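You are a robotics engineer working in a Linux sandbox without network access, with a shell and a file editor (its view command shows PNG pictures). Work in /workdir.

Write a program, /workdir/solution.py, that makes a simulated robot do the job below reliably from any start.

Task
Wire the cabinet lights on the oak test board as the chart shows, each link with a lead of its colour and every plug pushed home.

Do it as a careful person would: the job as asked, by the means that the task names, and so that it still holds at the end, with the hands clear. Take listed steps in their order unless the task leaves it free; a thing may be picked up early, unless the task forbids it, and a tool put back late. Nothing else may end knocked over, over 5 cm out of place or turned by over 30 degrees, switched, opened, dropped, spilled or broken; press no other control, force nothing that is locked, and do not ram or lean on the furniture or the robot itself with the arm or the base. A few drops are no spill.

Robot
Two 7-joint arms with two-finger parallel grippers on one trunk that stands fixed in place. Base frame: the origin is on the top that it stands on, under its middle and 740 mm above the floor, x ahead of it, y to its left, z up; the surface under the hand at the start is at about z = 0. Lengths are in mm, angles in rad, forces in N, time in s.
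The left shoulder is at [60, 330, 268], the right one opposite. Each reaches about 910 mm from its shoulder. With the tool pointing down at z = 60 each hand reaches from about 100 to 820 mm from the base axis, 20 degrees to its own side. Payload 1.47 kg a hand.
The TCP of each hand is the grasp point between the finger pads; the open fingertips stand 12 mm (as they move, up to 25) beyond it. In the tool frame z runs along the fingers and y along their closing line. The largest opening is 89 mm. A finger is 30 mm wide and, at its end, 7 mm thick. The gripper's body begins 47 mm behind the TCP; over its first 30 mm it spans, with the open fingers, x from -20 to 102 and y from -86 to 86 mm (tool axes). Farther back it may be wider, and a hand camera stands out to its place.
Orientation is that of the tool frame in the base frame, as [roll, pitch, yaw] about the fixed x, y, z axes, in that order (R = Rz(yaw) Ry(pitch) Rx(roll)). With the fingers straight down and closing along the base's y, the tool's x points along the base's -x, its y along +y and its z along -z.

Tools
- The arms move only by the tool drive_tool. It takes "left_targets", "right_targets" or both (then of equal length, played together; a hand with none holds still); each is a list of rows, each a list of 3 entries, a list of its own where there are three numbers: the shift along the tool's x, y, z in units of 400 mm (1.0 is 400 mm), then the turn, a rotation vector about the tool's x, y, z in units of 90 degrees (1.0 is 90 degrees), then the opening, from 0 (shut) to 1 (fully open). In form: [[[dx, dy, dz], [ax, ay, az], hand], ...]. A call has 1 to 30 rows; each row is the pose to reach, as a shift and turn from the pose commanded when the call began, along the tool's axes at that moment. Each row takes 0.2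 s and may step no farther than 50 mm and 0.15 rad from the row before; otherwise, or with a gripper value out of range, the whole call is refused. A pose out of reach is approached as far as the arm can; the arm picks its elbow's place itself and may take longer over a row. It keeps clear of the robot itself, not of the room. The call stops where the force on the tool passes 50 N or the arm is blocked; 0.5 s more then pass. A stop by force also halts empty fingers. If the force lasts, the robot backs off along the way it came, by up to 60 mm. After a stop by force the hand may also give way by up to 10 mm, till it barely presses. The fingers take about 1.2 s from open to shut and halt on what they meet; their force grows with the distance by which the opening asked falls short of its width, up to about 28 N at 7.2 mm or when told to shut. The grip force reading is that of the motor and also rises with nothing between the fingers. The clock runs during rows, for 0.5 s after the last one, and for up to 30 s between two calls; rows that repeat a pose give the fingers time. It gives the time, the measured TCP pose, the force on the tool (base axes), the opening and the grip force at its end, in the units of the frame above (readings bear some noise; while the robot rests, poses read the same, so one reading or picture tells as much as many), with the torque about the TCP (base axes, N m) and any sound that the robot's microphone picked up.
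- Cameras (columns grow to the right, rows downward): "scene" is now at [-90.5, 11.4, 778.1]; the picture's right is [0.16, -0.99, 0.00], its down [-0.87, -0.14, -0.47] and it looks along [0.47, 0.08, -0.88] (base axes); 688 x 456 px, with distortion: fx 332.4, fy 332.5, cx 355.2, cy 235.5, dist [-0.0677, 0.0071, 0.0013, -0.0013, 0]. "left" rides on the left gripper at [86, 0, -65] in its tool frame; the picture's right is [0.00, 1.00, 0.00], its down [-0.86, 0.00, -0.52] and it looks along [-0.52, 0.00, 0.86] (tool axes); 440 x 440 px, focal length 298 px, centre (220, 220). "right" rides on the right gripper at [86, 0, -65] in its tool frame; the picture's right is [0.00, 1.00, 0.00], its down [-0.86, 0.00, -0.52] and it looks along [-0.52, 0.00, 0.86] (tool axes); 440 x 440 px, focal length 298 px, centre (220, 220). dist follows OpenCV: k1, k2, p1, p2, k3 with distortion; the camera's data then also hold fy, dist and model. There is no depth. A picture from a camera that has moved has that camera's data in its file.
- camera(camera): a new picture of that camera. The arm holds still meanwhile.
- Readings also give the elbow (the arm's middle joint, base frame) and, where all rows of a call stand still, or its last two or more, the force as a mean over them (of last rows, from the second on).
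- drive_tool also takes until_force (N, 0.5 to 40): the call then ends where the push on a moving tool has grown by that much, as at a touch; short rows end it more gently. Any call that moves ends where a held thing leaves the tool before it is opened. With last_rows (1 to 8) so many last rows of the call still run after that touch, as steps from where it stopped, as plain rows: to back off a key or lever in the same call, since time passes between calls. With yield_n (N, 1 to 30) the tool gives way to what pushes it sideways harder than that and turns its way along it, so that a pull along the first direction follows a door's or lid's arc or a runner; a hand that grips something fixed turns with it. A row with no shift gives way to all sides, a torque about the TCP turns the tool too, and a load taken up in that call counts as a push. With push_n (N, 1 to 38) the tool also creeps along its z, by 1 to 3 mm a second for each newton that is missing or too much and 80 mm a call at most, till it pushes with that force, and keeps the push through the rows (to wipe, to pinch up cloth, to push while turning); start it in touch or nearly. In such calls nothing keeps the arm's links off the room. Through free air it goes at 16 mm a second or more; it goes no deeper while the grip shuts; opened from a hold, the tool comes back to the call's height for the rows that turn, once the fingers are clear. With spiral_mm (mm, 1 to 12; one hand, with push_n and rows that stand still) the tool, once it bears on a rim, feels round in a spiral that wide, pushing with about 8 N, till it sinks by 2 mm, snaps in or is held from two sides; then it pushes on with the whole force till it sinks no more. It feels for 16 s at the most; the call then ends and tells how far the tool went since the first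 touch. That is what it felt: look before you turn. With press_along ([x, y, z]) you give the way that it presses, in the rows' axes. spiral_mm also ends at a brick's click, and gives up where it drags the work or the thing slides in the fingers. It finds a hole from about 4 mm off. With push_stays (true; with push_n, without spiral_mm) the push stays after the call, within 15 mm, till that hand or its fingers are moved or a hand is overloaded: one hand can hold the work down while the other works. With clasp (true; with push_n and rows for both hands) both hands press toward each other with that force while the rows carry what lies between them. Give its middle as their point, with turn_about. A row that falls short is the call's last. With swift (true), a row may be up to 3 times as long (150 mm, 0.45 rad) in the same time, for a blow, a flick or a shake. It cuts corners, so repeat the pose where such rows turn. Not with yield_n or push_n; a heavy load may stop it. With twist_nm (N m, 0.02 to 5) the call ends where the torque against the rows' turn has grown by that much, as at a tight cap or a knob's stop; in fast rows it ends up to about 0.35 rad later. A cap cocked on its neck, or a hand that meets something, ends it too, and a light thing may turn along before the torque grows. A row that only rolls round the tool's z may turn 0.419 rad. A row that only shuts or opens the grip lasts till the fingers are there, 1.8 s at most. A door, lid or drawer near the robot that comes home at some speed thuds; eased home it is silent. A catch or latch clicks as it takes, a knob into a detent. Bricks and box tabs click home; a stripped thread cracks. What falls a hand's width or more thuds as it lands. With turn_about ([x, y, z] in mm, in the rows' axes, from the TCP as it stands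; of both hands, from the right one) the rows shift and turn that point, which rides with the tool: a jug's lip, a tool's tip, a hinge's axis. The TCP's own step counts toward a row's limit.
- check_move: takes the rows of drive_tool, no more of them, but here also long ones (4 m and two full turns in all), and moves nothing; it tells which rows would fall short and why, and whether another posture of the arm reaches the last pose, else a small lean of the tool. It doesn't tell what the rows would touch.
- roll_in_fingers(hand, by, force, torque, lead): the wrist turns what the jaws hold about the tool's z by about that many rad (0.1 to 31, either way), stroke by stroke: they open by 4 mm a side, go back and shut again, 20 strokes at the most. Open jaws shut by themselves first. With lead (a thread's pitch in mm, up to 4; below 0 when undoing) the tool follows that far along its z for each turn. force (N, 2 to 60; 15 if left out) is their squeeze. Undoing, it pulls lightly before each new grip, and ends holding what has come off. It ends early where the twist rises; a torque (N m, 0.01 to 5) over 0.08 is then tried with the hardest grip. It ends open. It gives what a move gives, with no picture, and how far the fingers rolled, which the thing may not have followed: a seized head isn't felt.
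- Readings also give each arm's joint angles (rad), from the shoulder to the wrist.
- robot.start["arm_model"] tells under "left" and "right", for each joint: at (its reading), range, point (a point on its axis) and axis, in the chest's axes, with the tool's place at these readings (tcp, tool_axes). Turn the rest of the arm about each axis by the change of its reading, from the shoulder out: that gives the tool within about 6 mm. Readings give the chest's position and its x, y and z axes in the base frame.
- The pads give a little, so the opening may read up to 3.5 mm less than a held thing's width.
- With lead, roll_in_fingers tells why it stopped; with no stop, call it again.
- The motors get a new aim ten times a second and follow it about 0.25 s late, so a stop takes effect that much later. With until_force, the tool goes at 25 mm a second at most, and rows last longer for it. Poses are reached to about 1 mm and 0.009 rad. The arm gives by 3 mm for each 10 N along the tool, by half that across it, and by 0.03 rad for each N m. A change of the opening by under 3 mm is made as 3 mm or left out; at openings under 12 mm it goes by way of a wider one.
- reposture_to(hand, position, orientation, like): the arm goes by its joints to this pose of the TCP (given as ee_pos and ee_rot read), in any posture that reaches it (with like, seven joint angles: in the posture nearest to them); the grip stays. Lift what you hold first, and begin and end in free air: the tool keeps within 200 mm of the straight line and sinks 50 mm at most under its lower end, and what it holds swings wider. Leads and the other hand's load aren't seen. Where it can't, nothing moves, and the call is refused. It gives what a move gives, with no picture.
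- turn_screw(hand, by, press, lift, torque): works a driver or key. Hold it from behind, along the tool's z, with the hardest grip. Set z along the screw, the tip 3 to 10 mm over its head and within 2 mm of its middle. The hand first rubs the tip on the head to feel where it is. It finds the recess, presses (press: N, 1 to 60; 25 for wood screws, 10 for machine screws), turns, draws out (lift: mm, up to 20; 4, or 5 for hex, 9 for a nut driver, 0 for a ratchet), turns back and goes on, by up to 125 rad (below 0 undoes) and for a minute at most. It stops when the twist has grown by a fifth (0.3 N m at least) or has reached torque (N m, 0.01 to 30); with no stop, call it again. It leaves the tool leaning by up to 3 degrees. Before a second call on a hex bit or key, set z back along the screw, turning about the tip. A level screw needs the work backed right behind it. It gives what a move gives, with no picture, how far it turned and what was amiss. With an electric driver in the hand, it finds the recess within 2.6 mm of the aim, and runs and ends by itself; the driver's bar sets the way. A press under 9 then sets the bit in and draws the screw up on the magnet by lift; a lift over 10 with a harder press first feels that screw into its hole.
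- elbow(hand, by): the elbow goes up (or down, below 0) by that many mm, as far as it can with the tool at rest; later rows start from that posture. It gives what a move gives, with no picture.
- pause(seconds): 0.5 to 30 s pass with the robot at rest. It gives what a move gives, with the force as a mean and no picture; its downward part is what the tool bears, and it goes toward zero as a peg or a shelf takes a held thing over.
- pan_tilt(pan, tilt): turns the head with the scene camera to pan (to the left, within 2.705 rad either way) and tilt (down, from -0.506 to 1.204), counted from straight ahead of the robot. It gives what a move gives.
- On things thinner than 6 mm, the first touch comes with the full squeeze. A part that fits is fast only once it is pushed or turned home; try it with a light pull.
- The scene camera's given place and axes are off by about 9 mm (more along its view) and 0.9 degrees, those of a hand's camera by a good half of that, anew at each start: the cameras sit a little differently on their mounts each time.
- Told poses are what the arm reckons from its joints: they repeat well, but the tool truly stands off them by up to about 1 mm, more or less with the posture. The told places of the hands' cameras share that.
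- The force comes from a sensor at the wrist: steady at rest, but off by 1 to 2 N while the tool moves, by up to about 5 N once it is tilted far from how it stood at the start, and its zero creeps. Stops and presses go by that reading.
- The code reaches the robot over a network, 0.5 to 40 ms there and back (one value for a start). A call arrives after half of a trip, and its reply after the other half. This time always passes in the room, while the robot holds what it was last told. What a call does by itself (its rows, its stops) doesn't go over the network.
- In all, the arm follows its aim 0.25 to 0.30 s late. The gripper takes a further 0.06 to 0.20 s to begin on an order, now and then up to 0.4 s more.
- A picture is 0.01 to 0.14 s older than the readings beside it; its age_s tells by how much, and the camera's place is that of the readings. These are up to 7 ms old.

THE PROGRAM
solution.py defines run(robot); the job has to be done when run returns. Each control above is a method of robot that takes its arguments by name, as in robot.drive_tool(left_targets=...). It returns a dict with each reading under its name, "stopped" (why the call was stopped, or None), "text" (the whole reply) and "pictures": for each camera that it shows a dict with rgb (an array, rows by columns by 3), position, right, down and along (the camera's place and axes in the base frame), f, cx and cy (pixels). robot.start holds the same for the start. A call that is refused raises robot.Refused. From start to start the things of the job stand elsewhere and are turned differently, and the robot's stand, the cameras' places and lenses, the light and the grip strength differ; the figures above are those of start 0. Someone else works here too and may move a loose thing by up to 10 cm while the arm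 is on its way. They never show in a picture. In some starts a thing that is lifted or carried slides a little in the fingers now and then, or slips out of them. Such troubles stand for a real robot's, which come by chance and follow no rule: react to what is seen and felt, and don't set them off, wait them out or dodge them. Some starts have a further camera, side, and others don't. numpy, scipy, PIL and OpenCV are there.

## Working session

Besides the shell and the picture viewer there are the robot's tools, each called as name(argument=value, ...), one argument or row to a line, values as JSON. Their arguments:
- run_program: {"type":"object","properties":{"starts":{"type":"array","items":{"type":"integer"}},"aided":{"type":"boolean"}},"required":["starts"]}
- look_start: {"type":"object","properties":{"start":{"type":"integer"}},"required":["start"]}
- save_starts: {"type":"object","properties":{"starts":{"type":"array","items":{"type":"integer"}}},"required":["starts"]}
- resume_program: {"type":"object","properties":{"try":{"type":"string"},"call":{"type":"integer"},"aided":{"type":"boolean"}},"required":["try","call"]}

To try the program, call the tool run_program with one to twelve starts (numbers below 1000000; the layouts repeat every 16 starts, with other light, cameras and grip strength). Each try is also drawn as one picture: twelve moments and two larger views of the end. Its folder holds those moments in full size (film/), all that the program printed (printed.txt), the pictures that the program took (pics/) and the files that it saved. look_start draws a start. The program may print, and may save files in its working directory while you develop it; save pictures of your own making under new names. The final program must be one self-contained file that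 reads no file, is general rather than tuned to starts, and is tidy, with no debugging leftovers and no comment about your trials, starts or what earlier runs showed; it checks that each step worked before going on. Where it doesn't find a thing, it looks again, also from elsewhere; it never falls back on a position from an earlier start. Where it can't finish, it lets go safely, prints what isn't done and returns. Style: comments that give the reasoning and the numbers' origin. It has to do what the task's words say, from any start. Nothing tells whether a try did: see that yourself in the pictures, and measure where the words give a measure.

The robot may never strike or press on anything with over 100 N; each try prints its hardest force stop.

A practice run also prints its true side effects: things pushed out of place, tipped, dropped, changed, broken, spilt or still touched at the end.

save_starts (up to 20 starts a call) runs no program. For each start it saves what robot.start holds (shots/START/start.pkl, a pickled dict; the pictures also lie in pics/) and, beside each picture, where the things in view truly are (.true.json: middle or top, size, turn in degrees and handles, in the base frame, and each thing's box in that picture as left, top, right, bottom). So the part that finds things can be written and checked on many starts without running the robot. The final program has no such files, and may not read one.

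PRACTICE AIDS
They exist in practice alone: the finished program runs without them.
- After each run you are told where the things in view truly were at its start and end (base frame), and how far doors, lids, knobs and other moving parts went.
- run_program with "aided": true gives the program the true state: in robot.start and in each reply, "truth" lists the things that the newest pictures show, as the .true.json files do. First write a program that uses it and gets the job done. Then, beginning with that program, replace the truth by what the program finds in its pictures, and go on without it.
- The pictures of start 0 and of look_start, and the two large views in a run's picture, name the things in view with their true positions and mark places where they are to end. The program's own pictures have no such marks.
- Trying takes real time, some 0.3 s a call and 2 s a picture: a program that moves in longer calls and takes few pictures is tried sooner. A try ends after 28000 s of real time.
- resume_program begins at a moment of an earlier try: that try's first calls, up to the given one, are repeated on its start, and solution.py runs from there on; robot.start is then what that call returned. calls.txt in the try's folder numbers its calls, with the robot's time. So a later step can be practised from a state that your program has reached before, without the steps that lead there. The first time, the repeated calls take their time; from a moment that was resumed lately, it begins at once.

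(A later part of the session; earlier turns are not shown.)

run_program(
  starts=[119,109,103,108,100,104,110,111,99,97,105,123],
  aided=true,
)

```text
start 119: the program ran to its end; ended at 25 s after 29 calls; force stops 0; side effects: none; picture: runs/027_start119/film.png
truly, at the start (base frame, mm): yellow lead middle [287.0, 390.0, 3.0]; yellow plug middle [393.0, 454.0, 7.0], turned -73.0 degrees; yellow plug middle [411.0, 396.0, 7.0], turned -73.0 degrees; red lead middle [311.0, 263.0, 3.0]; red plug middle [432.0, 265.0, 7.0], turned -103.0 degrees; red plug middle [419.0, 207.0, 7.0], turned -103.0 degrees; red lead middle [271.0, 141.0, 3.0]; red plug middle [391.0, 158.0, 7.0], turned -96.0 degrees; red plug middle [385.0, 99.0, 7.0], turned -96.0 degrees; black lead middle [275.0, -19.0, 4.0]; black plug middle [378.0, 49.0, 7.0], turned -70.0 degrees; black plug middle [396.0, -5.0, 7.0], turned -70.0 degrees; black lead middle [315.0, -64.0, 4.0]; black plug middle [438.0, -59.0, 6.0], turned -100.0 degrees; black plug middle [425.0, -117.0, 6.0], turned -102.0 degrees; black lead middle [280.0, -235.0, 3.0]
truly, at the end (base frame, mm): yellow lead middle [287.0, 390.0, 3.0]; yellow plug middle [393.0, 454.0, 7.0], turned -73.0 degrees; yellow plug middle [411.0, 396.0, 7.0], turned -73.0 degrees; red lead middle [311.0, 263.0, 3.0]; red plug middle [432.0, 265.0, 7.0], turned -103.0 degrees; red plug middle [419.0, 207.0, 7.0], turned -103.0 degrees; red lead middle [271.0, 141.0, 3.0]; red plug middle [391.0, 158.0, 7.0], turned -96.0 degrees; red plug middle [385.0, 99.0, 7.0], turned -96.0 degrees; black lead middle [275.0, -19.0, 4.0]; black plug middle [378.0, 49.0, 7.0], turned -70.0 degrees; black plug middle [396.0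, -5.0, 7.0], turned -70.0 degrees; black lead middle [315.0, -64.0, 4.0]; black plug middle [438.0, -59.0, 6.0], turned -100.0 degrees; black plug middle [425.0, -117.0, 6.0], turned -102.0 degrees; black lead middle [280.0, -235.0, 3.0]
plugged 0 surveys 1 t 25 real 48

start 109: the program ran to its end; ended at 28 s after 30 calls; force stops 0; side effects: none; picture: runs/027_start109/film.png
truly, at the start (base frame, mm): yellow lead middle [323.0, 404.0, 3.0]; yellow plug middle [432.0, 462.0, 7.0], turned -76.0 degrees; yellow plug middle [446.0, 404.0, 7.0], turned -76.0 degrees; red lead middle [276.0, 212.0, 4.0]; red plug middle [376.0, 274.0, 7.0], turned -74.0 degrees; red plug middle [398.0, 226.0, 7.0], turned -73.0 degrees; red lead middle [339.0, 193.0, 3.0]; red plug middle [458.0, 180.0, 7.0], turned -107.0 degrees; red plug middle [440.0, 125.0, 7.0], turned -111.0 degrees; black lead middle [243.0, 50.0, 3.0]; black plug middle [364.0, 70.0, 7.0], turned -95.0 degrees; black plug middle [359.0, 11.0, 7.0], turned -95.0 degrees; black lead middle [315.0, -118.0, 3.0]; black plug middle [419.0, -51.0, 7.0], turned -71.0 degrees; black plug middle [438.0, -108.0, 7.0], turned -71.0 degrees; black lead middle [283.0, -222.0, 3.0]
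truly, at the end (base frame, mm): yellow lead middle [323.0, 404.0, 3.0]; yellow plug middle [432.0, 462.0, 7.0], turned -76.0 degrees; yellow plug middle [446.0, 404.0, 7.0], turned -76.0 degrees; red lead middle [276.0, 212.0, 4.0]; red plug middle [376.0, 274.0, 7.0], turned -74.0 degrees; red plug middle [398.0, 226.0, 7.0], turned -73.0 degrees; red lead middle [339.0, 193.0, 3.0]; red plug middle [458.0, 180.0, 7.0], turned -107.0 degrees; red plug middle [440.0, 125.0, 7.0], turned -111.0 degrees; black lead middle [243.0, 50.0, 3.0]; black plug middle [364.0, 70.0, 7.0], turned -95.0 degrees; black plug middle [359.0, 11.0, 7.0], turned -95.0 degrees; black lead middle [315.0, -118.0, 3.0]; black plug middle [419.0, -51.0, 7.0], turned -71.0 degrees; black plug middle [438.0, -108.0, 7.0], turned -71.0 degrees; black lead middle [283.0, -222.0, 3.0]
plugged 0 surveys 1 t 28 real 52

start 103: the program ran to its end; ended at 35 s after 31 calls; force stops 0; side effects: none; picture: runs/027_start103/film.png
truly, at the start (base frame, mm): yellow lead middle [288.0, 390.0, 3.0]; yellow plug middle [393.0, 454.0, 7.0], turned -73.0 degrees; yellow plug middle [411.0, 396.0, 7.0], turned -73.0 degrees; red lead middle [311.0, 262.0, 3.0]; red plug middle [433.0, 265.0, 7.0], turned -103.0 degrees; red plug middle [419.0, 206.0, 7.0], turned -103.0 degrees; red lead middle [271.0, 141.0, 3.0]; red plug middle [391.0, 158.0, 7.0], turned -96.0 degrees; red plug middle [385.0, 99.0, 7.0], turned -96.0 degrees; black lead middle [275.0, -20.0, 4.0]; black plug middle [378.0, 49.0, 7.0], turned -70.0 degrees; black plug middle [396.0, -5.0, 7.0], turned -70.0 degrees; black lead middle [315.0, -64.0, 4.0]; black plug middle [438.0, -59.0, 6.0], turned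 -100.0 degrees; black plug middle [425.0, -117.0, 6.0], turned -102.0 degrees; black lead middle [280.0, -235.0, 3.0]
truly, at the end (base frame, mm): yellow lead middle [288.0, 390.0, 3.0]; yellow plug middle [393.0, 454.0, 7.0], turned -73.0 degrees; yellow plug middle [411.0, 396.0, 7.0], turned -73.0 degrees; red lead middle [311.0, 262.0, 3.0]; red plug middle [433.0, 265.0, 7.0], turned -103.0 degrees; red plug middle [419.0, 206.0, 7.0], turned -103.0 degrees; red lead middle [271.0, 141.0, 3.0]; red plug middle [391.0, 158.0, 7.0], turned -96.0 degrees; red plug middle [385.0, 99.0, 7.0], turned -96.0 degrees; black lead middle [275.0, -20.0, 4.0]; black plug middle [378.0, 49.0, 7.0], turned -70.0 degrees; black plug middle [396.0, -5.0, 7.0], turned -70.0 degrees; black lead middle [315.0, -64.0, 4.0]; black plug middle [438.0, -59.0, 6.0], turned -100.0 degrees; black plug middle [425.0, -117.0, 6.0], turned -102.0 degrees; black lead middle [280.0, -235.0, 3.0]
plugged 0 surveys 1 t 35 real 52

start 108: the program ran to its end; ended at 24 s after 29 calls; force stops 0; side effects: none; picture: runs/027_start108/film.png
truly, at the start (base frame, mm): yellow lead middle [211.0, 229.0, 3.0]; yellow plug middle [331.0, 256.0, 7.0], turned -91.0 degrees; yellow plug middle [329.0, 196.0, 7.0], turned -91.0 degrees; red lead middle [283.0, 101.0, 4.0]; red plug middle [390.0, 157.0, 6.0], turned -77.0 degrees; red plug middle [405.0, 99.0, 6.0], turned -76.0 degrees; red lead middle [228.0, 63.0, 3.0]; red plug middle [345.0, 34.0, 7.0], turned -118.0 degrees; red plug middle [319.0, -19.0, 7.0], turned -118.0 degrees; black lead middle [267.0, -105.0, 3.0]; black plug middle [393.0, -106.0, 7.0], turned -100.0 degrees; black plug middle [377.0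, -138.0, 7.0], turned -92.0 degrees; black lead middle [282.0, -186.0, 4.0]; black plug middle [400.0, -223.0, 6.0], turned -121.0 degrees; black plug middle [368.0, -274.0, 6.0], turned -122.0 degrees; black lead middle [308.0, -452.0, 3.0]
truly, at the end (base frame, mm): yellow lead middle [211.0, 229.0, 3.0]; yellow plug middle [331.0, 256.0, 7.0], turned -91.0 degrees; yellow plug middle [329.0, 196.0, 7.0], turned -91.0 degrees; red lead middle [283.0, 101.0, 4.0]; red plug middle [390.0, 157.0, 6.0], turned -77.0 degrees; red plug middle [405.0, 99.0, 6.0], turned -76.0 degrees; red lead middle [228.0, 63.0, 3.0]; red plug middle [345.0, 34.0, 7.0], turned -118.0 degrees; red plug middle [319.0, -19.0, 7.0], turned -118.0 degrees; black lead middle [267.0, -105.0, 3.0]; black plug middle [393.0, -106.0, 7.0], turned -100.0 degrees; black plug middle [377.0, -138.0, 7.0], turned -92.0 degrees; black lead middle [282.0, -186.0, 4.0]; black plug middle [400.0, -223.0, 6.0], turned -121.0 degrees; black plug middle [368.0, -274.0, 6.0], turned -122.0 degrees; black lead middle [308.0, -452.0, 3.0]
plugged 0 surveys 1 t 24 real 44

start 100: the program ran to its end; ended at 31 s after 30 calls; force stops 0; side effects: none; picture: runs/027_start100/film.png
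truly, at the start (base frame, mm): yellow lead middle [233.0, 336.0, 3.0]; yellow plug middle [342.0, 394.0, 7.0], turned -76.0 degrees; yellow plug middle [356.0, 336.0, 7.0], turned -76.0 degrees; red lead middle [220.0, 189.0, 3.0]; red plug middle [326.0, 253.0, 7.0], turned -74.0 degrees; red plug middle [338.0, 193.0, 7.0], turned -77.0 degrees; red lead middle [264.0, 156.0, 4.0]; red plug middle [384.0, 131.0, 6.0], turned -119.0 degrees; red plug middle [356.0, 77.0, 6.0], turned -113.0 degrees; black lead middle [208.0, -26.0, 3.0]; black plug middle [323.0, 20.0, 7.0], turned -82.0 degrees; black plug middle [331.0, -39.0, 7.0], turned -82.0 degrees; black lead middle [292.0, -104.0, 3.0]; black plug middle [412.0, -76.0, 7.0], turned -91.0 degrees; black plug middle [411.0, -136.0, 7.0], turned -91.0 degrees; black lead middle [256.0, -310.0, 3.0]
truly, at the end (base frame, mm): yellow lead middle [233.0, 336.0, 3.0]; yellow plug middle [342.0, 394.0, 7.0], turned -76.0 degrees; yellow plug middle [356.0, 336.0, 7.0], turned -76.0 degrees; red lead middle [220.0, 189.0, 3.0]; red plug middle [326.0, 253.0, 7.0], turned -74.0 degrees; red plug middle [338.0, 193.0, 7.0], turned -77.0 degrees; red lead middle [264.0, 156.0, 4.0]; red plug middle [384.0, 131.0, 6.0], turned -119.0 degrees; red plug middle [356.0, 77.0, 6.0], turned -113.0 degrees; black lead middle [208.0, -26.0, 3.0]; black plug middle [323.0, 20.0, 7.0], turned -82.0 degrees; black plug middle [331.0, -39.0, 7.0], turned -82.0 degrees; black lead middle [292.0, -104.0, 3.0]; black plug middle [412.0, -76.0, 7.0], turned -91.0 degrees; black plug middle [411.0, -136.0, 7.0], turned -91.0 degrees; black lead middle [256.0, -310.0, 3.0]
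plugged 0 surveys 1 t 31 real 46

start 104: the program ran to its end; ended at 27 s after 32 calls; force stops 0; side effects: none; picture: runs/027_start104/film.png
truly, at the start (base frame, mm): yellow lead middle [275.0, 384.0, 3.0]; yellow plug middle [393.0, 348.0, 7.0], turned -121.0 degrees; yellow plug middle [362.0, 297.0, 7.0], turned -121.0 degrees; red lead middle [194.0, 178.0, 3.0]; red plug middle [300.0, 237.0, 7.0], turned -75.0 degrees; red plug middle [315.0, 179.0, 7.0], turned -75.0 degrees; red lead middle [230.0, 51.0, 3.0]; red plug middle [331.0, 101.0, 7.0], turned -78.0 degrees; red plug middle [357.0, 56.0, 7.0], turned -79.0 degrees; black lead middle [282.0, -29.0, 3.0]; black plug middle [405.0, -24.0, 7.0], turned -102.0 degrees; black plug middle [394.0, -82.0, 7.0], turned -102.0 degrees; black lead middle [199.0, -21.0, 4.0]; black plug middle [315.0, -44.0, 6.0], turned -114.0 degrees; black plug middle [302.0, -97.0, 6.0], turned -118.0 degrees; black lead middle [288.0, -274.0, 3.0]
truly, at the end (base frame, mm): yellow lead middle [275.0, 384.0, 3.0]; yellow plug middle [393.0, 348.0, 7.0], turned -121.0 degrees; yellow plug middle [362.0, 297.0, 7.0], turned -121.0 degrees; red lead middle [194.0, 178.0, 3.0]; red plug middle [300.0, 237.0, 7.0], turned -75.0 degrees; red plug middle [315.0, 179.0, 7.0], turned -75.0 degrees; red lead middle [230.0, 51.0, 3.0]; red plug middle [331.0, 101.0, 7.0], turned -78.0 degrees; red plug middle [357.0, 56.0, 7.0], turned -79.0 degrees; black lead middle [282.0, -29.0, 3.0]; black plug middle [405.0, -24.0, 7.0], turned -102.0 degrees; black plug middle [394.0, -82.0, 7.0], turned -102.0 degrees; black lead middle [199.0, -21.0, 4.0]; black plug middle [315.0, -44.0, 6.0],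 turned -114.0 degrees; black plug middle [302.0, -97.0, 6.0], turned -118.0 degrees; black lead middle [288.0, -274.0, 3.0]
plugged 0 surveys 1 t 27 real 44

start 110: the program ran to its end; ended at 27 s after 29 calls; force stops 0; side effects: none; picture: runs/027_start110/film.png
truly, at the start (base frame, mm): yellow lead middle [212.0, 180.0, 3.0]; yellow plug middle [325.0, 230.0, 7.0], turned -80.0 degrees; yellow plug middle [335.0, 170.0, 7.0], turned -80.0 degrees; red lead middle [216.0, 101.0, 3.0]; red plug middle [336.0, 114.0, 7.0], turned -96.0 degrees; red plug middle [329.0, 56.0, 7.0], turned -104.0 degrees; red lead middle [297.0, 12.0, 3.0]; red plug middle [418.0, 0.0, 7.0], turned -110.0 degrees; red plug middle [397.0, -56.0, 7.0], turned -110.0 degrees; black lead middle [308.0, -193.0, 3.0]; black plug middle [413.0, -127.0, 7.0], turned -72.0 degrees; black plug middle [431.0, -184.0, 7.0], turned -72.0 degrees; black lead middle [228.0, -254.0, 4.0]; black plug middle [334.0, -191.0, 6.0], turned -72.0 degrees; black plug middle [351.0, -249.0, 7.0], turned -74.0 degrees; black lead middle [296.0, -356.0, 3.0]
truly, at the end (base frame, mm): yellow lead middle [212.0, 180.0, 3.0]; yellow plug middle [325.0, 230.0, 7.0], turned -80.0 degrees; yellow plug middle [335.0, 170.0, 7.0], turned -80.0 degrees; red lead middle [216.0, 101.0, 3.0]; red plug middle [336.0, 114.0, 7.0], turned -96.0 degrees; red plug middle [329.0, 56.0, 7.0], turned -104.0 degrees; red lead middle [297.0, 12.0, 3.0]; red plug middle [418.0, 0.0, 7.0], turned -110.0 degrees; red plug middle [397.0, -56.0, 7.0], turned -110.0 degrees; black lead middle [308.0, -193.0, 3.0]; black plug middle [413.0, -127.0, 7.0], turned -72.0 degrees; black plug middle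 [431.0, -184.0, 7.0], turned -72.0 degrees; black lead middle [228.0, -254.0, 4.0]; black plug middle [334.0, -191.0, 6.0], turned -72.0 degrees; black plug middle [351.0, -249.0, 7.0], turned -74.0 degrees; black lead middle [296.0, -356.0, 3.0]
plugged 0 surveys 1 t 26 real 46

start 111: the program ran to its end; ended at 26 s after 29 calls; force stops 0; side effects: none; picture: runs/027_start111/film.png
truly, at the start (base frame, mm): yellow lead middle [278.0, 374.0, 3.0]; yellow plug middle [400.0, 356.0, 7.0], turned -112.0 degrees; yellow plug middle [377.0, 300.0, 7.0], turned -112.0 degrees; red lead middle [216.0, 172.0, 4.0]; red plug middle [327.0, 221.0, 7.0], turned -79.0 degrees; red plug middle [338.0, 164.0, 7.0], turned -83.0 degrees; red lead middle [322.0, 146.0, 3.0]; red plug middle [442.0, 160.0, 7.0], turned -98.0 degrees; red plug middle [434.0, 101.0, 7.0], turned -98.0 degrees; black lead middle [305.0, -90.0, 4.0]; black plug middle [399.0, -1.0, 6.0], turned -55.0 degrees; black plug middle [417.0, -60.0, 6.0], turned -59.0 degrees; black lead middle [278.0, -96.0, 5.0]; black plug middle [404.0, -106.0, 7.0], turned -107.0 degrees; black plug middle [377.0, -165.0, 6.0], turned -117.0 degrees; black lead middle [328.0, -370.0, 3.0]
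truly, at the end (base frame, mm): yellow lead middle [278.0, 374.0, 3.0]; yellow plug middle [400.0, 356.0, 7.0], turned -112.0 degrees; yellow plug middle [377.0, 300.0, 7.0], turned -112.0 degrees; red lead middle [216.0, 172.0, 4.0]; red plug middle [327.0, 221.0, 7.0], turned -79.0 degrees; red plug middle [338.0, 164.0, 7.0], turned -83.0 degrees; red lead middle [322.0, 146.0, 3.0]; red plug middle [442.0, 160.0, 7.0], turned -98.0 degrees; red plug middle [434.0, 101.0, 7.0], turned -98.0 degrees; black lead middle [305.0, -90.0, 4.0]; black plug middle [399.0, -1.0, 6.0], turned -55.0 degrees; black plug middle [417.0, -60.0, 6.0], turned -59.0 degrees; black lead middle [278.0, -96.0, 5.0]; black plug middle [404.0, -106.0, 7.0], turned -107.0 degrees; black plug middle [377.0, -165.0, 6.0], turned -117.0 degrees; black lead middle [328.0, -370.0, 3.0]
plugged 0 surveys 1 t 26 real 47

start 99: the program ran to its end; ended at 29 s after 30 calls; force stops 0; side effects: none; picture: runs/027_start99/film.png
truly, at the start (base frame, mm): yellow lead middle [312.0, 221.0, 3.0]; yellow plug middle [435.0, 214.0, 7.0], turned -107.0 degrees; yellow plug middle [417.0, 157.0, 7.0], turned -107.0 degrees; red lead middle [307.0, 107.0, 3.0]; red plug middle [429.0, 102.0, 7.0], turned -107.0 degrees; red plug middle [411.0, 45.0, 7.0], turned -107.0 degrees; red lead middle [272.0, -89.0, 3.0]; red plug middle [390.0, -59.0, 7.0], turned -89.0 degrees; red plug middle [390.0, -118.0, 7.0], turned -89.0 degrees; black lead middle [297.0, -197.0, 4.0]; black plug middle [408.0, -156.0, 7.0], turned -83.0 degrees; black plug middle [422.0, -197.0, 7.0], turned -81.0 degrees; black lead middle [339.0, -231.0, 3.0]; black plug middle [452.0, -283.0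, 7.0], turned -128.0 degrees; black plug middle [412.0, -329.0, 7.0], turned -127.0 degrees; black lead middle [298.0, -493.0, 3.0]
truly, at the end (base frame, mm): yellow lead middle [312.0, 221.0, 3.0]; yellow plug middle [435.0, 214.0, 7.0], turned -107.0 degrees; yellow plug middle [417.0, 157.0, 7.0], turned -107.0 degrees; red lead middle [307.0, 107.0, 3.0]; red plug middle [429.0, 102.0, 7.0], turned -107.0 degrees; red plug middle [411.0, 45.0, 7.0], turned -107.0 degrees; red lead middle [272.0, -89.0, 3.0]; red plug middle [390.0, -59.0, 7.0], turned -89.0 degrees; red plug middle [390.0, -118.0, 7.0], turned -89.0 degrees; black lead middle [297.0, -197.0, 4.0]; black plug middle [408.0, -156.0, 7.0], turned -83.0 degrees; black plug middle [422.0, -197.0, 7.0], turned -81.0 degrees; black lead middle [339.0, -231.0, 3.0]; black plug middle [452.0, -283.0, 7.0], turned -128.0 degrees; black plug middle [412.0, -329.0, 7.0], turned -127.0 degrees; black lead middle [298.0, -493.0, 3.0]
plugged 0 surveys 1 t 29 real 43

start 97: the program ran to its end; ended at 25 s after 29 calls; force stops 0; side effects: none; picture: runs/027_start97/film.png
truly, at the start (base frame, mm): yellow lead middle [284.0, 321.0, 3.0]; yellow plug middle [400.0, 279.0, 7.0], turned -124.0 degrees; yellow plug middle [367.0, 229.0, 7.0], turned -124.0 degrees; red lead middle [233.0, 53.0, 3.0]; red plug middle [338.0, 113.0, 7.0], turned -74.0 degrees; red plug middle [355.0, 55.0, 7.0], turned -74.0 degrees; red lead middle [298.0, -58.0, 3.0]; red plug middle [404.0, 2.0, 7.0], turned -75.0 degrees; red plug middle [420.0, -56.0, 7.0], turned -75.0 degrees; black lead middle [272.0, -145.0, 4.0]; black plug middle [391.0, -110.0, 7.0], turned -88.0 degrees; black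 plug middle [391.0, -168.0, 7.0], turned -89.0 degrees; black lead middle [268.0, -207.0, 4.0]; black plug middle [391.0, -215.0, 6.0], turned -104.0 degrees; black plug middle [375.0, -268.0, 7.0], turned -110.0 degrees; black lead middle [259.0, -388.0, 3.0]
truly, at the end (base frame, mm): yellow lead middle [284.0, 321.0, 3.0]; yellow plug middle [400.0, 279.0, 7.0], turned -124.0 degrees; yellow plug middle [367.0, 229.0, 7.0], turned -124.0 degrees; red lead middle [233.0, 53.0, 3.0]; red plug middle [338.0, 113.0, 7.0], turned -74.0 degrees; red plug middle [355.0, 55.0, 7.0], turned -74.0 degrees; red lead middle [298.0, -58.0, 3.0]; red plug middle [404.0, 2.0, 7.0], turned -75.0 degrees; red plug middle [420.0, -56.0, 7.0], turned -75.0 degrees; black lead middle [272.0, -145.0, 4.0]; black plug middle [391.0, -110.0, 7.0], turned -88.0 degrees; black plug middle [391.0, -168.0, 7.0], turned -89.0 degrees; black lead middle [268.0, -207.0, 4.0]; black plug middle [391.0, -215.0, 6.0], turned -104.0 degrees; black plug middle [375.0, -268.0, 7.0], turned -110.0 degrees; black lead middle [259.0, -388.0, 3.0]
plugged 0 surveys 1 t 25 real 39

start 105: the program ran to its end; ended at 28 s after 30 calls; force stops 0; side effects: none; picture: runs/027_start105/film.png
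truly, at the start (base frame, mm): yellow lead middle [266.0, 252.0, 3.0]; yellow plug middle [388.0, 241.0, 7.0], turned -109.0 degrees; yellow plug middle [369.0, 184.0, 7.0], turned -109.0 degrees; red lead middle [332.0, 98.0, 3.0]; red plug middle [447.0, 137.0, 7.0], turned -86.0 degrees; red plug middle [452.0, 77.0, 7.0], turned -86.0 degrees; red lead middle [309.0, 5.0, 3.0]; red plug middle [430.0, 7.0, 7.0], turned -103.0 degrees; red plug middle [416.0, -52.0, 7.0], turned -103.0 degrees; black lead middle [266.0, -154.0, 3.0]; black plug middle [383.0, -115.0, 7.0], turned -86.0 degrees; black plug middle [387.0, -175.0, 7.0], turned -86.0 degrees; black lead middle [235.0, -234.0, 4.0]; black plug middle [361.0, -223.0, 7.0], turned -97.0 degrees; black plug middle [346.0, -284.0, 7.0], turned -100.0 degrees; black lead middle [310.0, -270.0, 3.0]
truly, at the end (base frame, mm): yellow lead middle [266.0, 252.0, 3.0]; yellow plug middle [388.0, 241.0, 7.0], turned -109.0 degrees; yellow plug middle [369.0, 184.0, 7.0], turned -109.0 degrees; red lead middle [332.0, 98.0, 3.0]; red plug middle [447.0, 137.0, 7.0], turned -86.0 degrees; red plug middle [452.0, 77.0, 7.0], turned -86.0 degrees; red lead middle [309.0, 5.0, 3.0]; red plug middle [430.0, 7.0, 7.0], turned -103.0 degrees; red plug middle [416.0, -52.0, 7.0], turned -103.0 degrees; black lead middle [266.0, -154.0, 3.0]; black plug middle [383.0, -115.0, 7.0], turned -86.0 degrees; black plug middle [387.0, -175.0, 7.0], turned -86.0 degrees; black lead middle [235.0, -234.0, 4.0]; black plug middle [361.0, -223.0, 7.0], turned -97.0 degrees; black plug middle [346.0, -284.0, 7.0], turned -100.0 degrees; black lead middle [310.0, -270.0, 3.0]
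plugged 0 surveys 1 t 28 real 45

start 123: the program ran to its end; ended at 26 s after 29 calls; force stops 0; side effects: none; picture: runs/027_start123/film.png
truly, at the start (base frame, mm): yellow lead middle [274.0, 333.0, 3.0]; yellow plug middle [396.0, 315.0, 7.0], turned -113.0 degrees; yellow plug middle [373.0, 259.0, 7.0], turned -113.0 degrees; red lead middle [293.0, 209.0, 3.0]; red plug middle [413.0, 188.0, 7.0], turned -114.0 degrees; red plug middle [388.0, 133.0, 7.0], turned -114.0 degrees; red lead middle [275.0, -18.0, 3.0]; red plug middle [388.0, 27.0, 7.0], turned -83.0 degrees; red plug middle [395.0, -33.0, 7.0], turned -83.0 degrees; black lead middle [279.0, -106.0, 4.0]; black plug middle [402.0, -119.0, 7.0], turned -116.0 degrees; black plug middle [376.0, -173.0, 7.0], turned -116.0 degrees; black lead middle [173.0, -167.0, 3.0]; black plug middle [290.0, -128.0, 7.0], turned -86.0 degrees; black plug middle [294.0, -188.0, 7.0], turned -86.0 degrees; black lead middle [283.0, -391.0, 3.0]
truly, at the end (base frame, mm): yellow lead middle [274.0, 333.0, 3.0]; yellow plug middle [396.0, 315.0, 7.0], turned -113.0 degrees; yellow plug middle [373.0, 259.0, 7.0], turned -113.0 degrees; red lead middle [293.0, 209.0, 3.0]; red plug middle [413.0, 188.0, 7.0], turned -114.0 degrees; red plug middle [388.0, 133.0, 7.0], turned -114.0 degrees; red lead middle [275.0, -18.0, 3.0]; red plug middle [388.0, 27.0, 7.0], turned -83.0 degrees; red plug middle [395.0, -33.0, 7.0], turned -83.0 degrees; black lead middle [279.0, -106.0, 4.0]; black plug middle [402.0, -119.0, 7.0], turned -116.0 degrees; black plug middle [376.0, -173.0, 7.0], turned -116.0 degrees; black lead middle [173.0, -167.0, 3.0]; black plug middle [290.0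, -128.0, 7.0], turned -86.0 degrees; black plug middle [294.0, -188.0, 7.0], turned -86.0 degrees; black lead middle [283.0, -391.0, 3.0]
plugged 0 surveys 1 t 26 real 47
```

```bash
cd /workdir && cat build.sh && wc -l src/*.py && cat src/p1_base.py src/p2_board.py
```

```text
#!/bin/sh
# usage: build.sh final | dev [held]
cd /workdir
cat src/p[1-6]_*.py > solution.py
if [ "$1" = dev ]; then echo "DEV_HELD = ${2:-0}" >> solution.py; cat src/dev.py >> solution.py; fi
python3 -c "import ast;ast.parse(open('solution.py').read())" && wc -l solution.py
    93 src/dev.py
    21 src/e1.py
    25 src/e2.py
    24 src/e3.py
    29 src/e4.py
    17 src/e5.py
    22 src/e6.py
    59 src/explib.py
   216 src/p1_base.py
   120 src/p2_board.py
   327 src/p3_leads.py
   384 src/p4_plan.py
   189 src/p5_arms.py
   533 src/p6_job.py
  2059 total
import contextlib
import itertools

import cv2
import numpy as np
from scipy.ndimage import gaussian_filter1d, map_coordinates, maximum_filter, uniform_filter
from scipy.optimize import least_squares, minimize
from scipy.spatial.transform import Rotation

# ---------------------------------------------------------------------------
# The job and the things (lengths in mm, angles in rad, forces in N)
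# ---------------------------------------------------------------------------

# The chart's rows: socket, colour of the lead, socket.
CHART = (
    ("SENSOR OUT", "yellow", "DIMMER SENSOR"),
    ("DRIVER OUT", "red", "DIMMER IN"),
    ("DIMMER OUT", "red", "SPLITTER IN"),
    ("SPLITTER 1", "black", "HOB IN"),
    ("SPLITTER 2", "black", "SINK IN"),
    ("SPLITTER 3", "black", "WINDOW IN"),
)
COLOURS = ("yellow", "red", "black")

# The board's own frame: u leads from the modules' common front into them, v
# along the board to the left. These sizes were triangulated in close pictures.
SOCKET_V = {
    "SENSOR OUT": 404.0, "DRIVER OUT": 269.0, "DIMMER SENSOR": 175.0,
    "DIMMER IN": 129.0, "DIMMER OUT": 83.0, "HOB IN": 0.0, "SPLITTER IN": -85.0,
    "SPLITTER 1": -129.0, "SPLITTER 2": -173.0, "SPLITTER 3": -217.0,
    "WINDOW IN": -304.0, "SINK IN": -405.0,
}
SOCKET_COLOUR = {name: colour for a, colour, b in CHART for name in (a, b)}
SOCKET_Z = 36.0
DIMMER_V, SPLITTER_V, BOARD_V = (60.0, 198.0), (-242.0, -62.0), (-455.0, 448.0)
BOARD_TOP, MODULE_TOP, MODULE_DEPTH = 18.0, 58.0, 64.0
BOARD_LIP = 4.0                   # the oak stands out so far before the modules

# A plug: tapered sleeve, round body, pin. Its place is the middle of its body.
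BODY_RADIUS = 6.5
BODY_HALF = 14.0
SLEEVE_END = 24.0                 # the cord begins so far behind the middle
PIN_LENGTH = {"yellow": 14.0, "red": 10.0, "black": 14.0}
PIN_RADIUS = {"yellow": 1.75, "red": 2.75, "black": 1.75}
CORD_RADIUS = 2.0
CORD_LENGTH = 390.0               # from sleeve to sleeve


# ---------------------------------------------------------------------------
# Small geometry
# ---------------------------------------------------------------------------

def heading(yaw):
    """Level unit vectors along a yaw and to the left of it."""
    c, s = np.cos(yaw), np.sin(yaw)
    return np.array([c, s]), np.array([-s, c])


def wrap(angle):
    return (angle + np.pi) % (2 * np.pi) - np.pi


def at_height(xy, z):
    xy = np.asarray(xy, float)
    return np.concatenate([xy, np.broadcast_to(z, xy.shape[:-1])[..., None]], -1)


def tool_axes(yaw=0.0, tilt=0.0):
    """Fingers down and the camera towards the yaw; a tilt swings the fingertips that way too."""
    return Rotation.from_euler("ZYX", [yaw, -tilt, np.pi]).as_matrix()


def fingertip(opening):
    """How far the fingertips stand beyond the TCP: they swing on 55 mm links."""
    return np.sqrt(55.0 ** 2 - (opening / 2 - 9.0) ** 2) - 30.0


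def distance_to_course(points, course):
    """How far each point is from a line of straight pieces."""
    start, run = course[:-1], np.diff(course, axis=0)
    offset = np.asarray(points)[..., None, :] - start
    share = np.clip((offset * run).sum(-1) / np.maximum((run ** 2).sum(-1), 1e-6), 0, 1)
    return np.linalg.norm(offset - share[..., None] * run, axis=-1).min(-1)


def sample(image, uv):
    """Bilinear look-up at (column, row) positions; 0 outside the image."""
    return map_coordinates(image, [uv[..., 1], uv[..., 0]], order=1)


# ---------------------------------------------------------------------------
# The hand cameras
# ---------------------------------------------------------------------------

# The nominal mount in the tool frame, from the robot's description.
MOUNT_PLACE = np.array([86.0, 0.0, -65.0])
MOUNT_AXES = (Rotation.from_euler("y", -0.5435).as_matrix()
              @ np.array([[0.0, -1, 0], [1, 0, 0], [0, 0, 1]]))

# Straight stretches of a finger's outline: from, to, outward, number of points.
# In tool axes, y counted from the pad's face and z from the fingertip.
FINGER_EDGES = (
    ((16.1, 3.0, -1.7), (16.1, 6.0, -1.7), (0, 0, 1), 4),
    ((16.1, 7.0, -4.5), (16.1, 7.0, -16.5), (0, 1, 0), 8),
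    ((9.5, 0.2, -0.45), (-10.5, 0.2, -0.45), (0, -1, 0), 10),
    ((-14.5, 0.2, -7.5), (-14.5, 0.2, -35.5), (0, -1, 0), 12),
)
# Boxes that hold a finger and its links, in the same measure: x, y, z ranges.
FINGER_BOXES = (
    ((-17, 17), (-1, 8), (-45, 1)),
    ((-16, 16), (0, 14), (-50, -17)),
    ((-18, 18), (3, 26), (-75, -38)),
    ((-18, 18), (10, 60), (-75, -52)),
)


def on_finger(points, opening, side):
    return (points + [0, opening / 2, fingertip(opening)]) * [1, side, 1]


class View:
    """A picture with its camera's place and axes in some frame."""

    def __init__(self, rgb, place, axes, lens):
        self.rgb = np.asarray(rgb, np.float32)
        self.place, self.axes, self.lens = place, axes, lens
        self.free = np.ones(self.rgb.shape[:2], np.float32)   # 0 on the fingers

    def project(self, points):
        f, cx, cy = self.lens
        q = (np.asarray(points, float) - self.place) @ self.axes
        return q[..., :2] / np.maximum(q[..., 2:], 1.0) * f + [cx - 0.5, cy - 0.5]

    def look_up(self, points):
        """Colours at a grid of points, and whether each is in free view."""
        uv = self.project(points).astype(np.float32)
        rgb = cv2.remap(self.rgb, uv, None, cv2.INTER_LINEAR, borderMode=cv2.BORDER_REPLICATE)
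        return rgb, cv2.remap(self.free, uv, None, cv2.INTER_LINEAR) > 0.99

    def at_level(self, points, z):
        """Where the lines of sight through these points meet the height z."""
        way = np.asarray(points, float) - self.place
        return (self.place + way * (z - self.place[2]) / way[..., 2:])[..., :2]


def mount_pose(error):
    """The camera in the tool frame, given its shift and turn off the nominal."""
    return MOUNT_PLACE + error[:3], MOUNT_AXES @ Rotation.from_rotvec(error[3:6]).as_matrix()


def finger_outline(opening, error, lens):
    """Pixels along both fingers' outlines, with their outward normals."""
    points, ahead, outside = [], [], []
    for side, (a, b, out, count) in itertools.product((1, -1), FINGER_EDGES):
        line = np.linspace(a, b, count)
        points.append(on_finger(line, opening, side))
        ahead.append(on_finger(line + 0.01 * np.subtract(b, a), opening, side))
        outside.append(on_finger(line + 0.1 * np.array(out), opening, side))
    view = View(np.zeros((1, 1, 3)), *mount_pose(error), lens)
    p, q, o = (view.project(np.vstack(v)) for v in (points, ahead, outside))
    normal = (q - p)[:, ::-1] * [1, -1]
    normal *= np.sign(((o - p) * normal).sum(1))[:, None]
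    return p, normal / np.linalg.norm(normal, axis=1)[:, None]


def fit_mount(shots, lens):
    """Find how a hand camera really sits, from its black fingers' outlines.

    shots holds (rgb, opening) pairs. Gives the mount's error (shift, turn, and
    by how many pixels blur eats into the fingers) and the share of the outline
    that agrees with it.
    """
    shots = [(np.asarray(rgb, np.float32).max(2), opening) for rgb, opening in shots]

    # A shift of up to 20 mm first, by the brightness step across the outline.
    steps = np.arange(-20.0, 20.1)
    shifts = np.array(list(itertools.product(steps, steps, steps[::4]))) @ MOUNT_AXES.T
    contrast = np.zeros(len(shifts))
    for grey, opening in shots:
        soft = cv2.GaussianBlur(np.minimum(grey, 90), (0, 0), 1.5)
        points = np.vstack([on_finger(np.linspace(a, b, n // 2), opening, side)
                            for side in (1, -1) for a, b, _, n in FINGER_EDGES])
        normal = finger_outline(opening, np.zeros(6), lens)[1][::2]
        uv = View(grey, MOUNT_PLACE, MOUNT_AXES, lens).project(points - shifts[:, None])
        contrast += (sample(soft, uv + 3 * normal) - sample(soft, uv - 3 * normal)).sum(1)
    error = np.r_[shifts[contrast.argmax()], np.zeros(4)]

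    def misfit(e, seen):
        off = []
        for (_, opening), (edge, sharp) in zip(shots, seen):
            p, normal = finger_outline(opening, e, lens)
            off.append((((edge - p) * normal).sum(1) + e[6])[sharp])
        return np.concatenate(off + [e[:3] / 10, e[3:6] / 0.01, e[6:]])

    for reach in (6, 3, 2):
        across = np.arange(-reach - 4, reach + 4.1, 0.25)
        seen = []
        for grey, opening in shots:
            p, normal = finger_outline(opening, error, lens)
            profile = sample(grey, p[:, None] + normal[:, None] * across[:, None])
            rise = gaussian_filter1d(profile, 4, axis=1, order=1)
            rise = (rise * (np.roll(profile, 12, 1) < 70))[:, 16:-16]
            seen.append((p + normal * across[16:-16][rise.argmax(1), None], rise.max(1) > 1.5))
        error = least_squares(misfit, error, args=(seen,), loss="soft_l1", f_scale=0.4).x
    agreeing = (np.abs(misfit(error, seen)[:-7]) < 1.0).sum()
    return error, agreeing / sum(len(edge) for edge, _ in seen)


def finger_mask(opening, error, lens, shape):
    """1 where the picture is free of the hand's own fingers."""
    free = np.ones(shape, np.float32)
    view = View(np.zeros((1, 1, 3)), *mount_pose(error), lens)
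    for side, box in itertools.product((1, -1), FINGER_BOXES):
        corners = on_finger(np.array(list(itertools.product(*box)), float), opening, side)
        cv2.fillConvexPoly(free, cv2.convexHull(view.project(corners).round().astype(np.int32)), 0)
    return cv2.erode(free, np.ones((3, 3)))


# ---------------------------------------------------------------------------
# Finding the board and its sockets
# ---------------------------------------------------------------------------

class Board:
    """The board's place: the origin of its frame in the base frame, and its yaw."""

    def __init__(self, origin, yaw):
        self.origin, self.yaw = np.asarray(origin, float), float(yaw)
        self.into, self.along = heading(self.yaw)

    def point(self, u, v):
        return self.origin + np.multiply.outer(u, self.into) + np.multiply.outer(v, self.along)

    def uv(self, xy):
        offset = np.asarray(xy)[..., :2] - self.origin
        return offset @ self.into, offset @ self.along

    def socket(self, name):
        return self.point(0.0, SOCKET_V[name])

    def covers(self, xy, margin=0.0):
        """Whether points lie on the board or behind it."""
        u, v = self.uv(xy)
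        return (u > -BOARD_LIP - margin) & (v > BOARD_V[0] - margin) & (v < BOARD_V[1] + margin)


def find_board(views):
    """Place the board by its blue dimmer and green splitter; None if not seen.

    The chart shows the same colours, but never as two such blocks in a row
    with bare oak before them.
    """
    probes = []
    for view in views:
        r, g, b = np.moveaxis(cv2.GaussianBlur(view.rgb, (0, 0), 1.5), 2, 0)
        light = r + g + b + 30
        blue = np.clip((b - r) / light / 0.12, 0, 1) * (b > g)
        green = np.clip((g - np.maximum(r, b)) / light / 0.08, 0, 1)
        for tint, (v0, v1) in ((blue, DIMMER_V), (green, SPLITTER_V)):
            run = np.linspace(v0 + 5, v1 - 5, 10)
            inside = ([(u, v, MODULE_TOP) for u in (6, 25, MODULE_DEPTH - 5) for v in run]
                      + [(0, v, BOARD_TOP + 8) for v in run])
            outside = ([(u, v, z) for u, z in ((-BOARD_LIP, 8), (-25, 0)) for v in run]
                       + [(u, v, MODULE_TOP) for u in (5, 20, 35, 50) for v in (v0 - 9, v1 + 9)]
                       + [(0, v, z) for z in (28, 38, 48) for v in (v0 - 6, v1 + 6)])
            probes.append((view, tint * view.free, np.array(inside), np.array(outside)))

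    def fit(origins, yaw):
        """The share of the two blocks that is seen in its colour, 0 to 1."""
        into, along = heading(yaw)
        shares = []
        for view, tint, *groups in probes:
            within, around = (
                sample(tint, view.project(at_height(
                    origins[:, None] + g[:, :1] * into + g[:, 1:2] * along, g[:, 2]))).mean(1)
                for g in groups)
            shares.append(within - around)
        return np.reshape(shares, (len(views), 2, -1)).max(0).mean(0)

    origins = np.array(list(itertools.product(np.arange(380.0, 660, 9), np.arange(-260.0, 260, 9))))
    tries = [(fit(origins, yaw), yaw) for yaw in np.arange(-0.3, 0.31, 0.05)]
    shares, yaw = max(tries, key=lambda t: t[0].max())
    first = np.r_[origins[shares.argmax()], yaw * 200]
    best = minimize(lambda p: -fit(p[None, :2], p[2] / 200)[0], first, method="Nelder-Mead",
                    options={"initial_simplex": first + np.vstack([np.zeros(3), 5 * np.eye(3)])})
    return Board(best.x[:2], best.x[2] / 200) if -best.fun > 0.5 else None


def find_socket(view, board, name, reach):
    """Places on the table's plan where a socket may be, within reach of the board's; best first.

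    It shows as a black hole with something lighter all round it: its metal rim.
    """
    step, hole = 0.25, PIN_RADIUS[SOCKET_COLOUR[name]]
    half = int((reach + 5) / step)
    dz, dv = np.mgrid[-half:half + 1, -half:half + 1] * step
    face = at_height(board.point(0 * dv, SOCKET_V[name] + dv), SOCKET_Z + dz)
    rgb, free = view.look_up(face)
    grey = np.sqrt(rgb.mean(2) + 4)
    ky, kx = np.mgrid[-18:19, -18:19] * step
    radius, sector = np.hypot(kx, ky), np.floor(np.arctan2(ky, kx) / (np.pi / 3)) % 6

    def mean_over(mask):
        return cv2.filter2D(grey, -1, (mask / mask.sum()).astype(np.float32))

    rim = np.array([mean_over((np.abs(radius - hole - 0.8) < 0.4) & (sector == k)) for k in range(6)])
    score = (rim.min(0) + rim.mean(0)) / 2 - mean_over(radius < hole - 0.3)
    usable = (np.hypot(dv, dz) <= reach) & (cv2.erode(free.astype(np.uint8), np.ones((37, 37))) > 0)
    peaks = np.argwhere(usable & (score > 0.35) & (score == maximum_filter(score, 21)))
    places = []
    for peak in sorted(map(tuple, peaks), key=lambda peak: -score[peak])[:3]:
        weight = np.maximum(score - 0.7 * score[peak], 0) * (np.hypot(dv - dv[peak], dz - dz[peak]) < 2.5)
        places.append(view.at_level(np.average(face.reshape(-1, 3), 0, weight.ravel()), SOCKET_Z))
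    return places


def fit_board(views, board, reach, tolerance):
    """Place the board by the sockets in some near views; None if too few agree.

    A letter can pass for a socket, so the place is taken from the two
    sightings that most others agree with, and then fitted to all of those.
    """
    sightings = [(v, *place) for view in views for name, v in SOCKET_V.items()
                 if abs(v - board.uv(view.place)[1]) < 95
                 for place in find_socket(view, board, name, reach)]
    v, seen = np.reshape(sightings, (-1, 3))[:, 0], np.reshape(sightings, (-1, 3))[:, 1:]

    def fit(chosen):
        (along, origin) = np.polyfit(v[chosen], seen[chosen], 1)
        fitted = Board(origin, np.arctan2(-along[0], along[1]))
        fitted.origin += (seen - fitted.point(0 * v, v))[chosen].mean(0)
        return fitted

    agreeing = max((np.hypot(*(fit([a, b]).point(0 * v, v) - seen).T) < tolerance
                    for a, b in itertools.permutations(range(len(v)), 2) if v[a] - v[b] > 150),
                   key=np.sum, default=np.zeros(0))
    return fit(agreeing) if agreeing.sum() >= 1.5 * len(views) and np.ptp(v[agreeing]) > 250 else None
```

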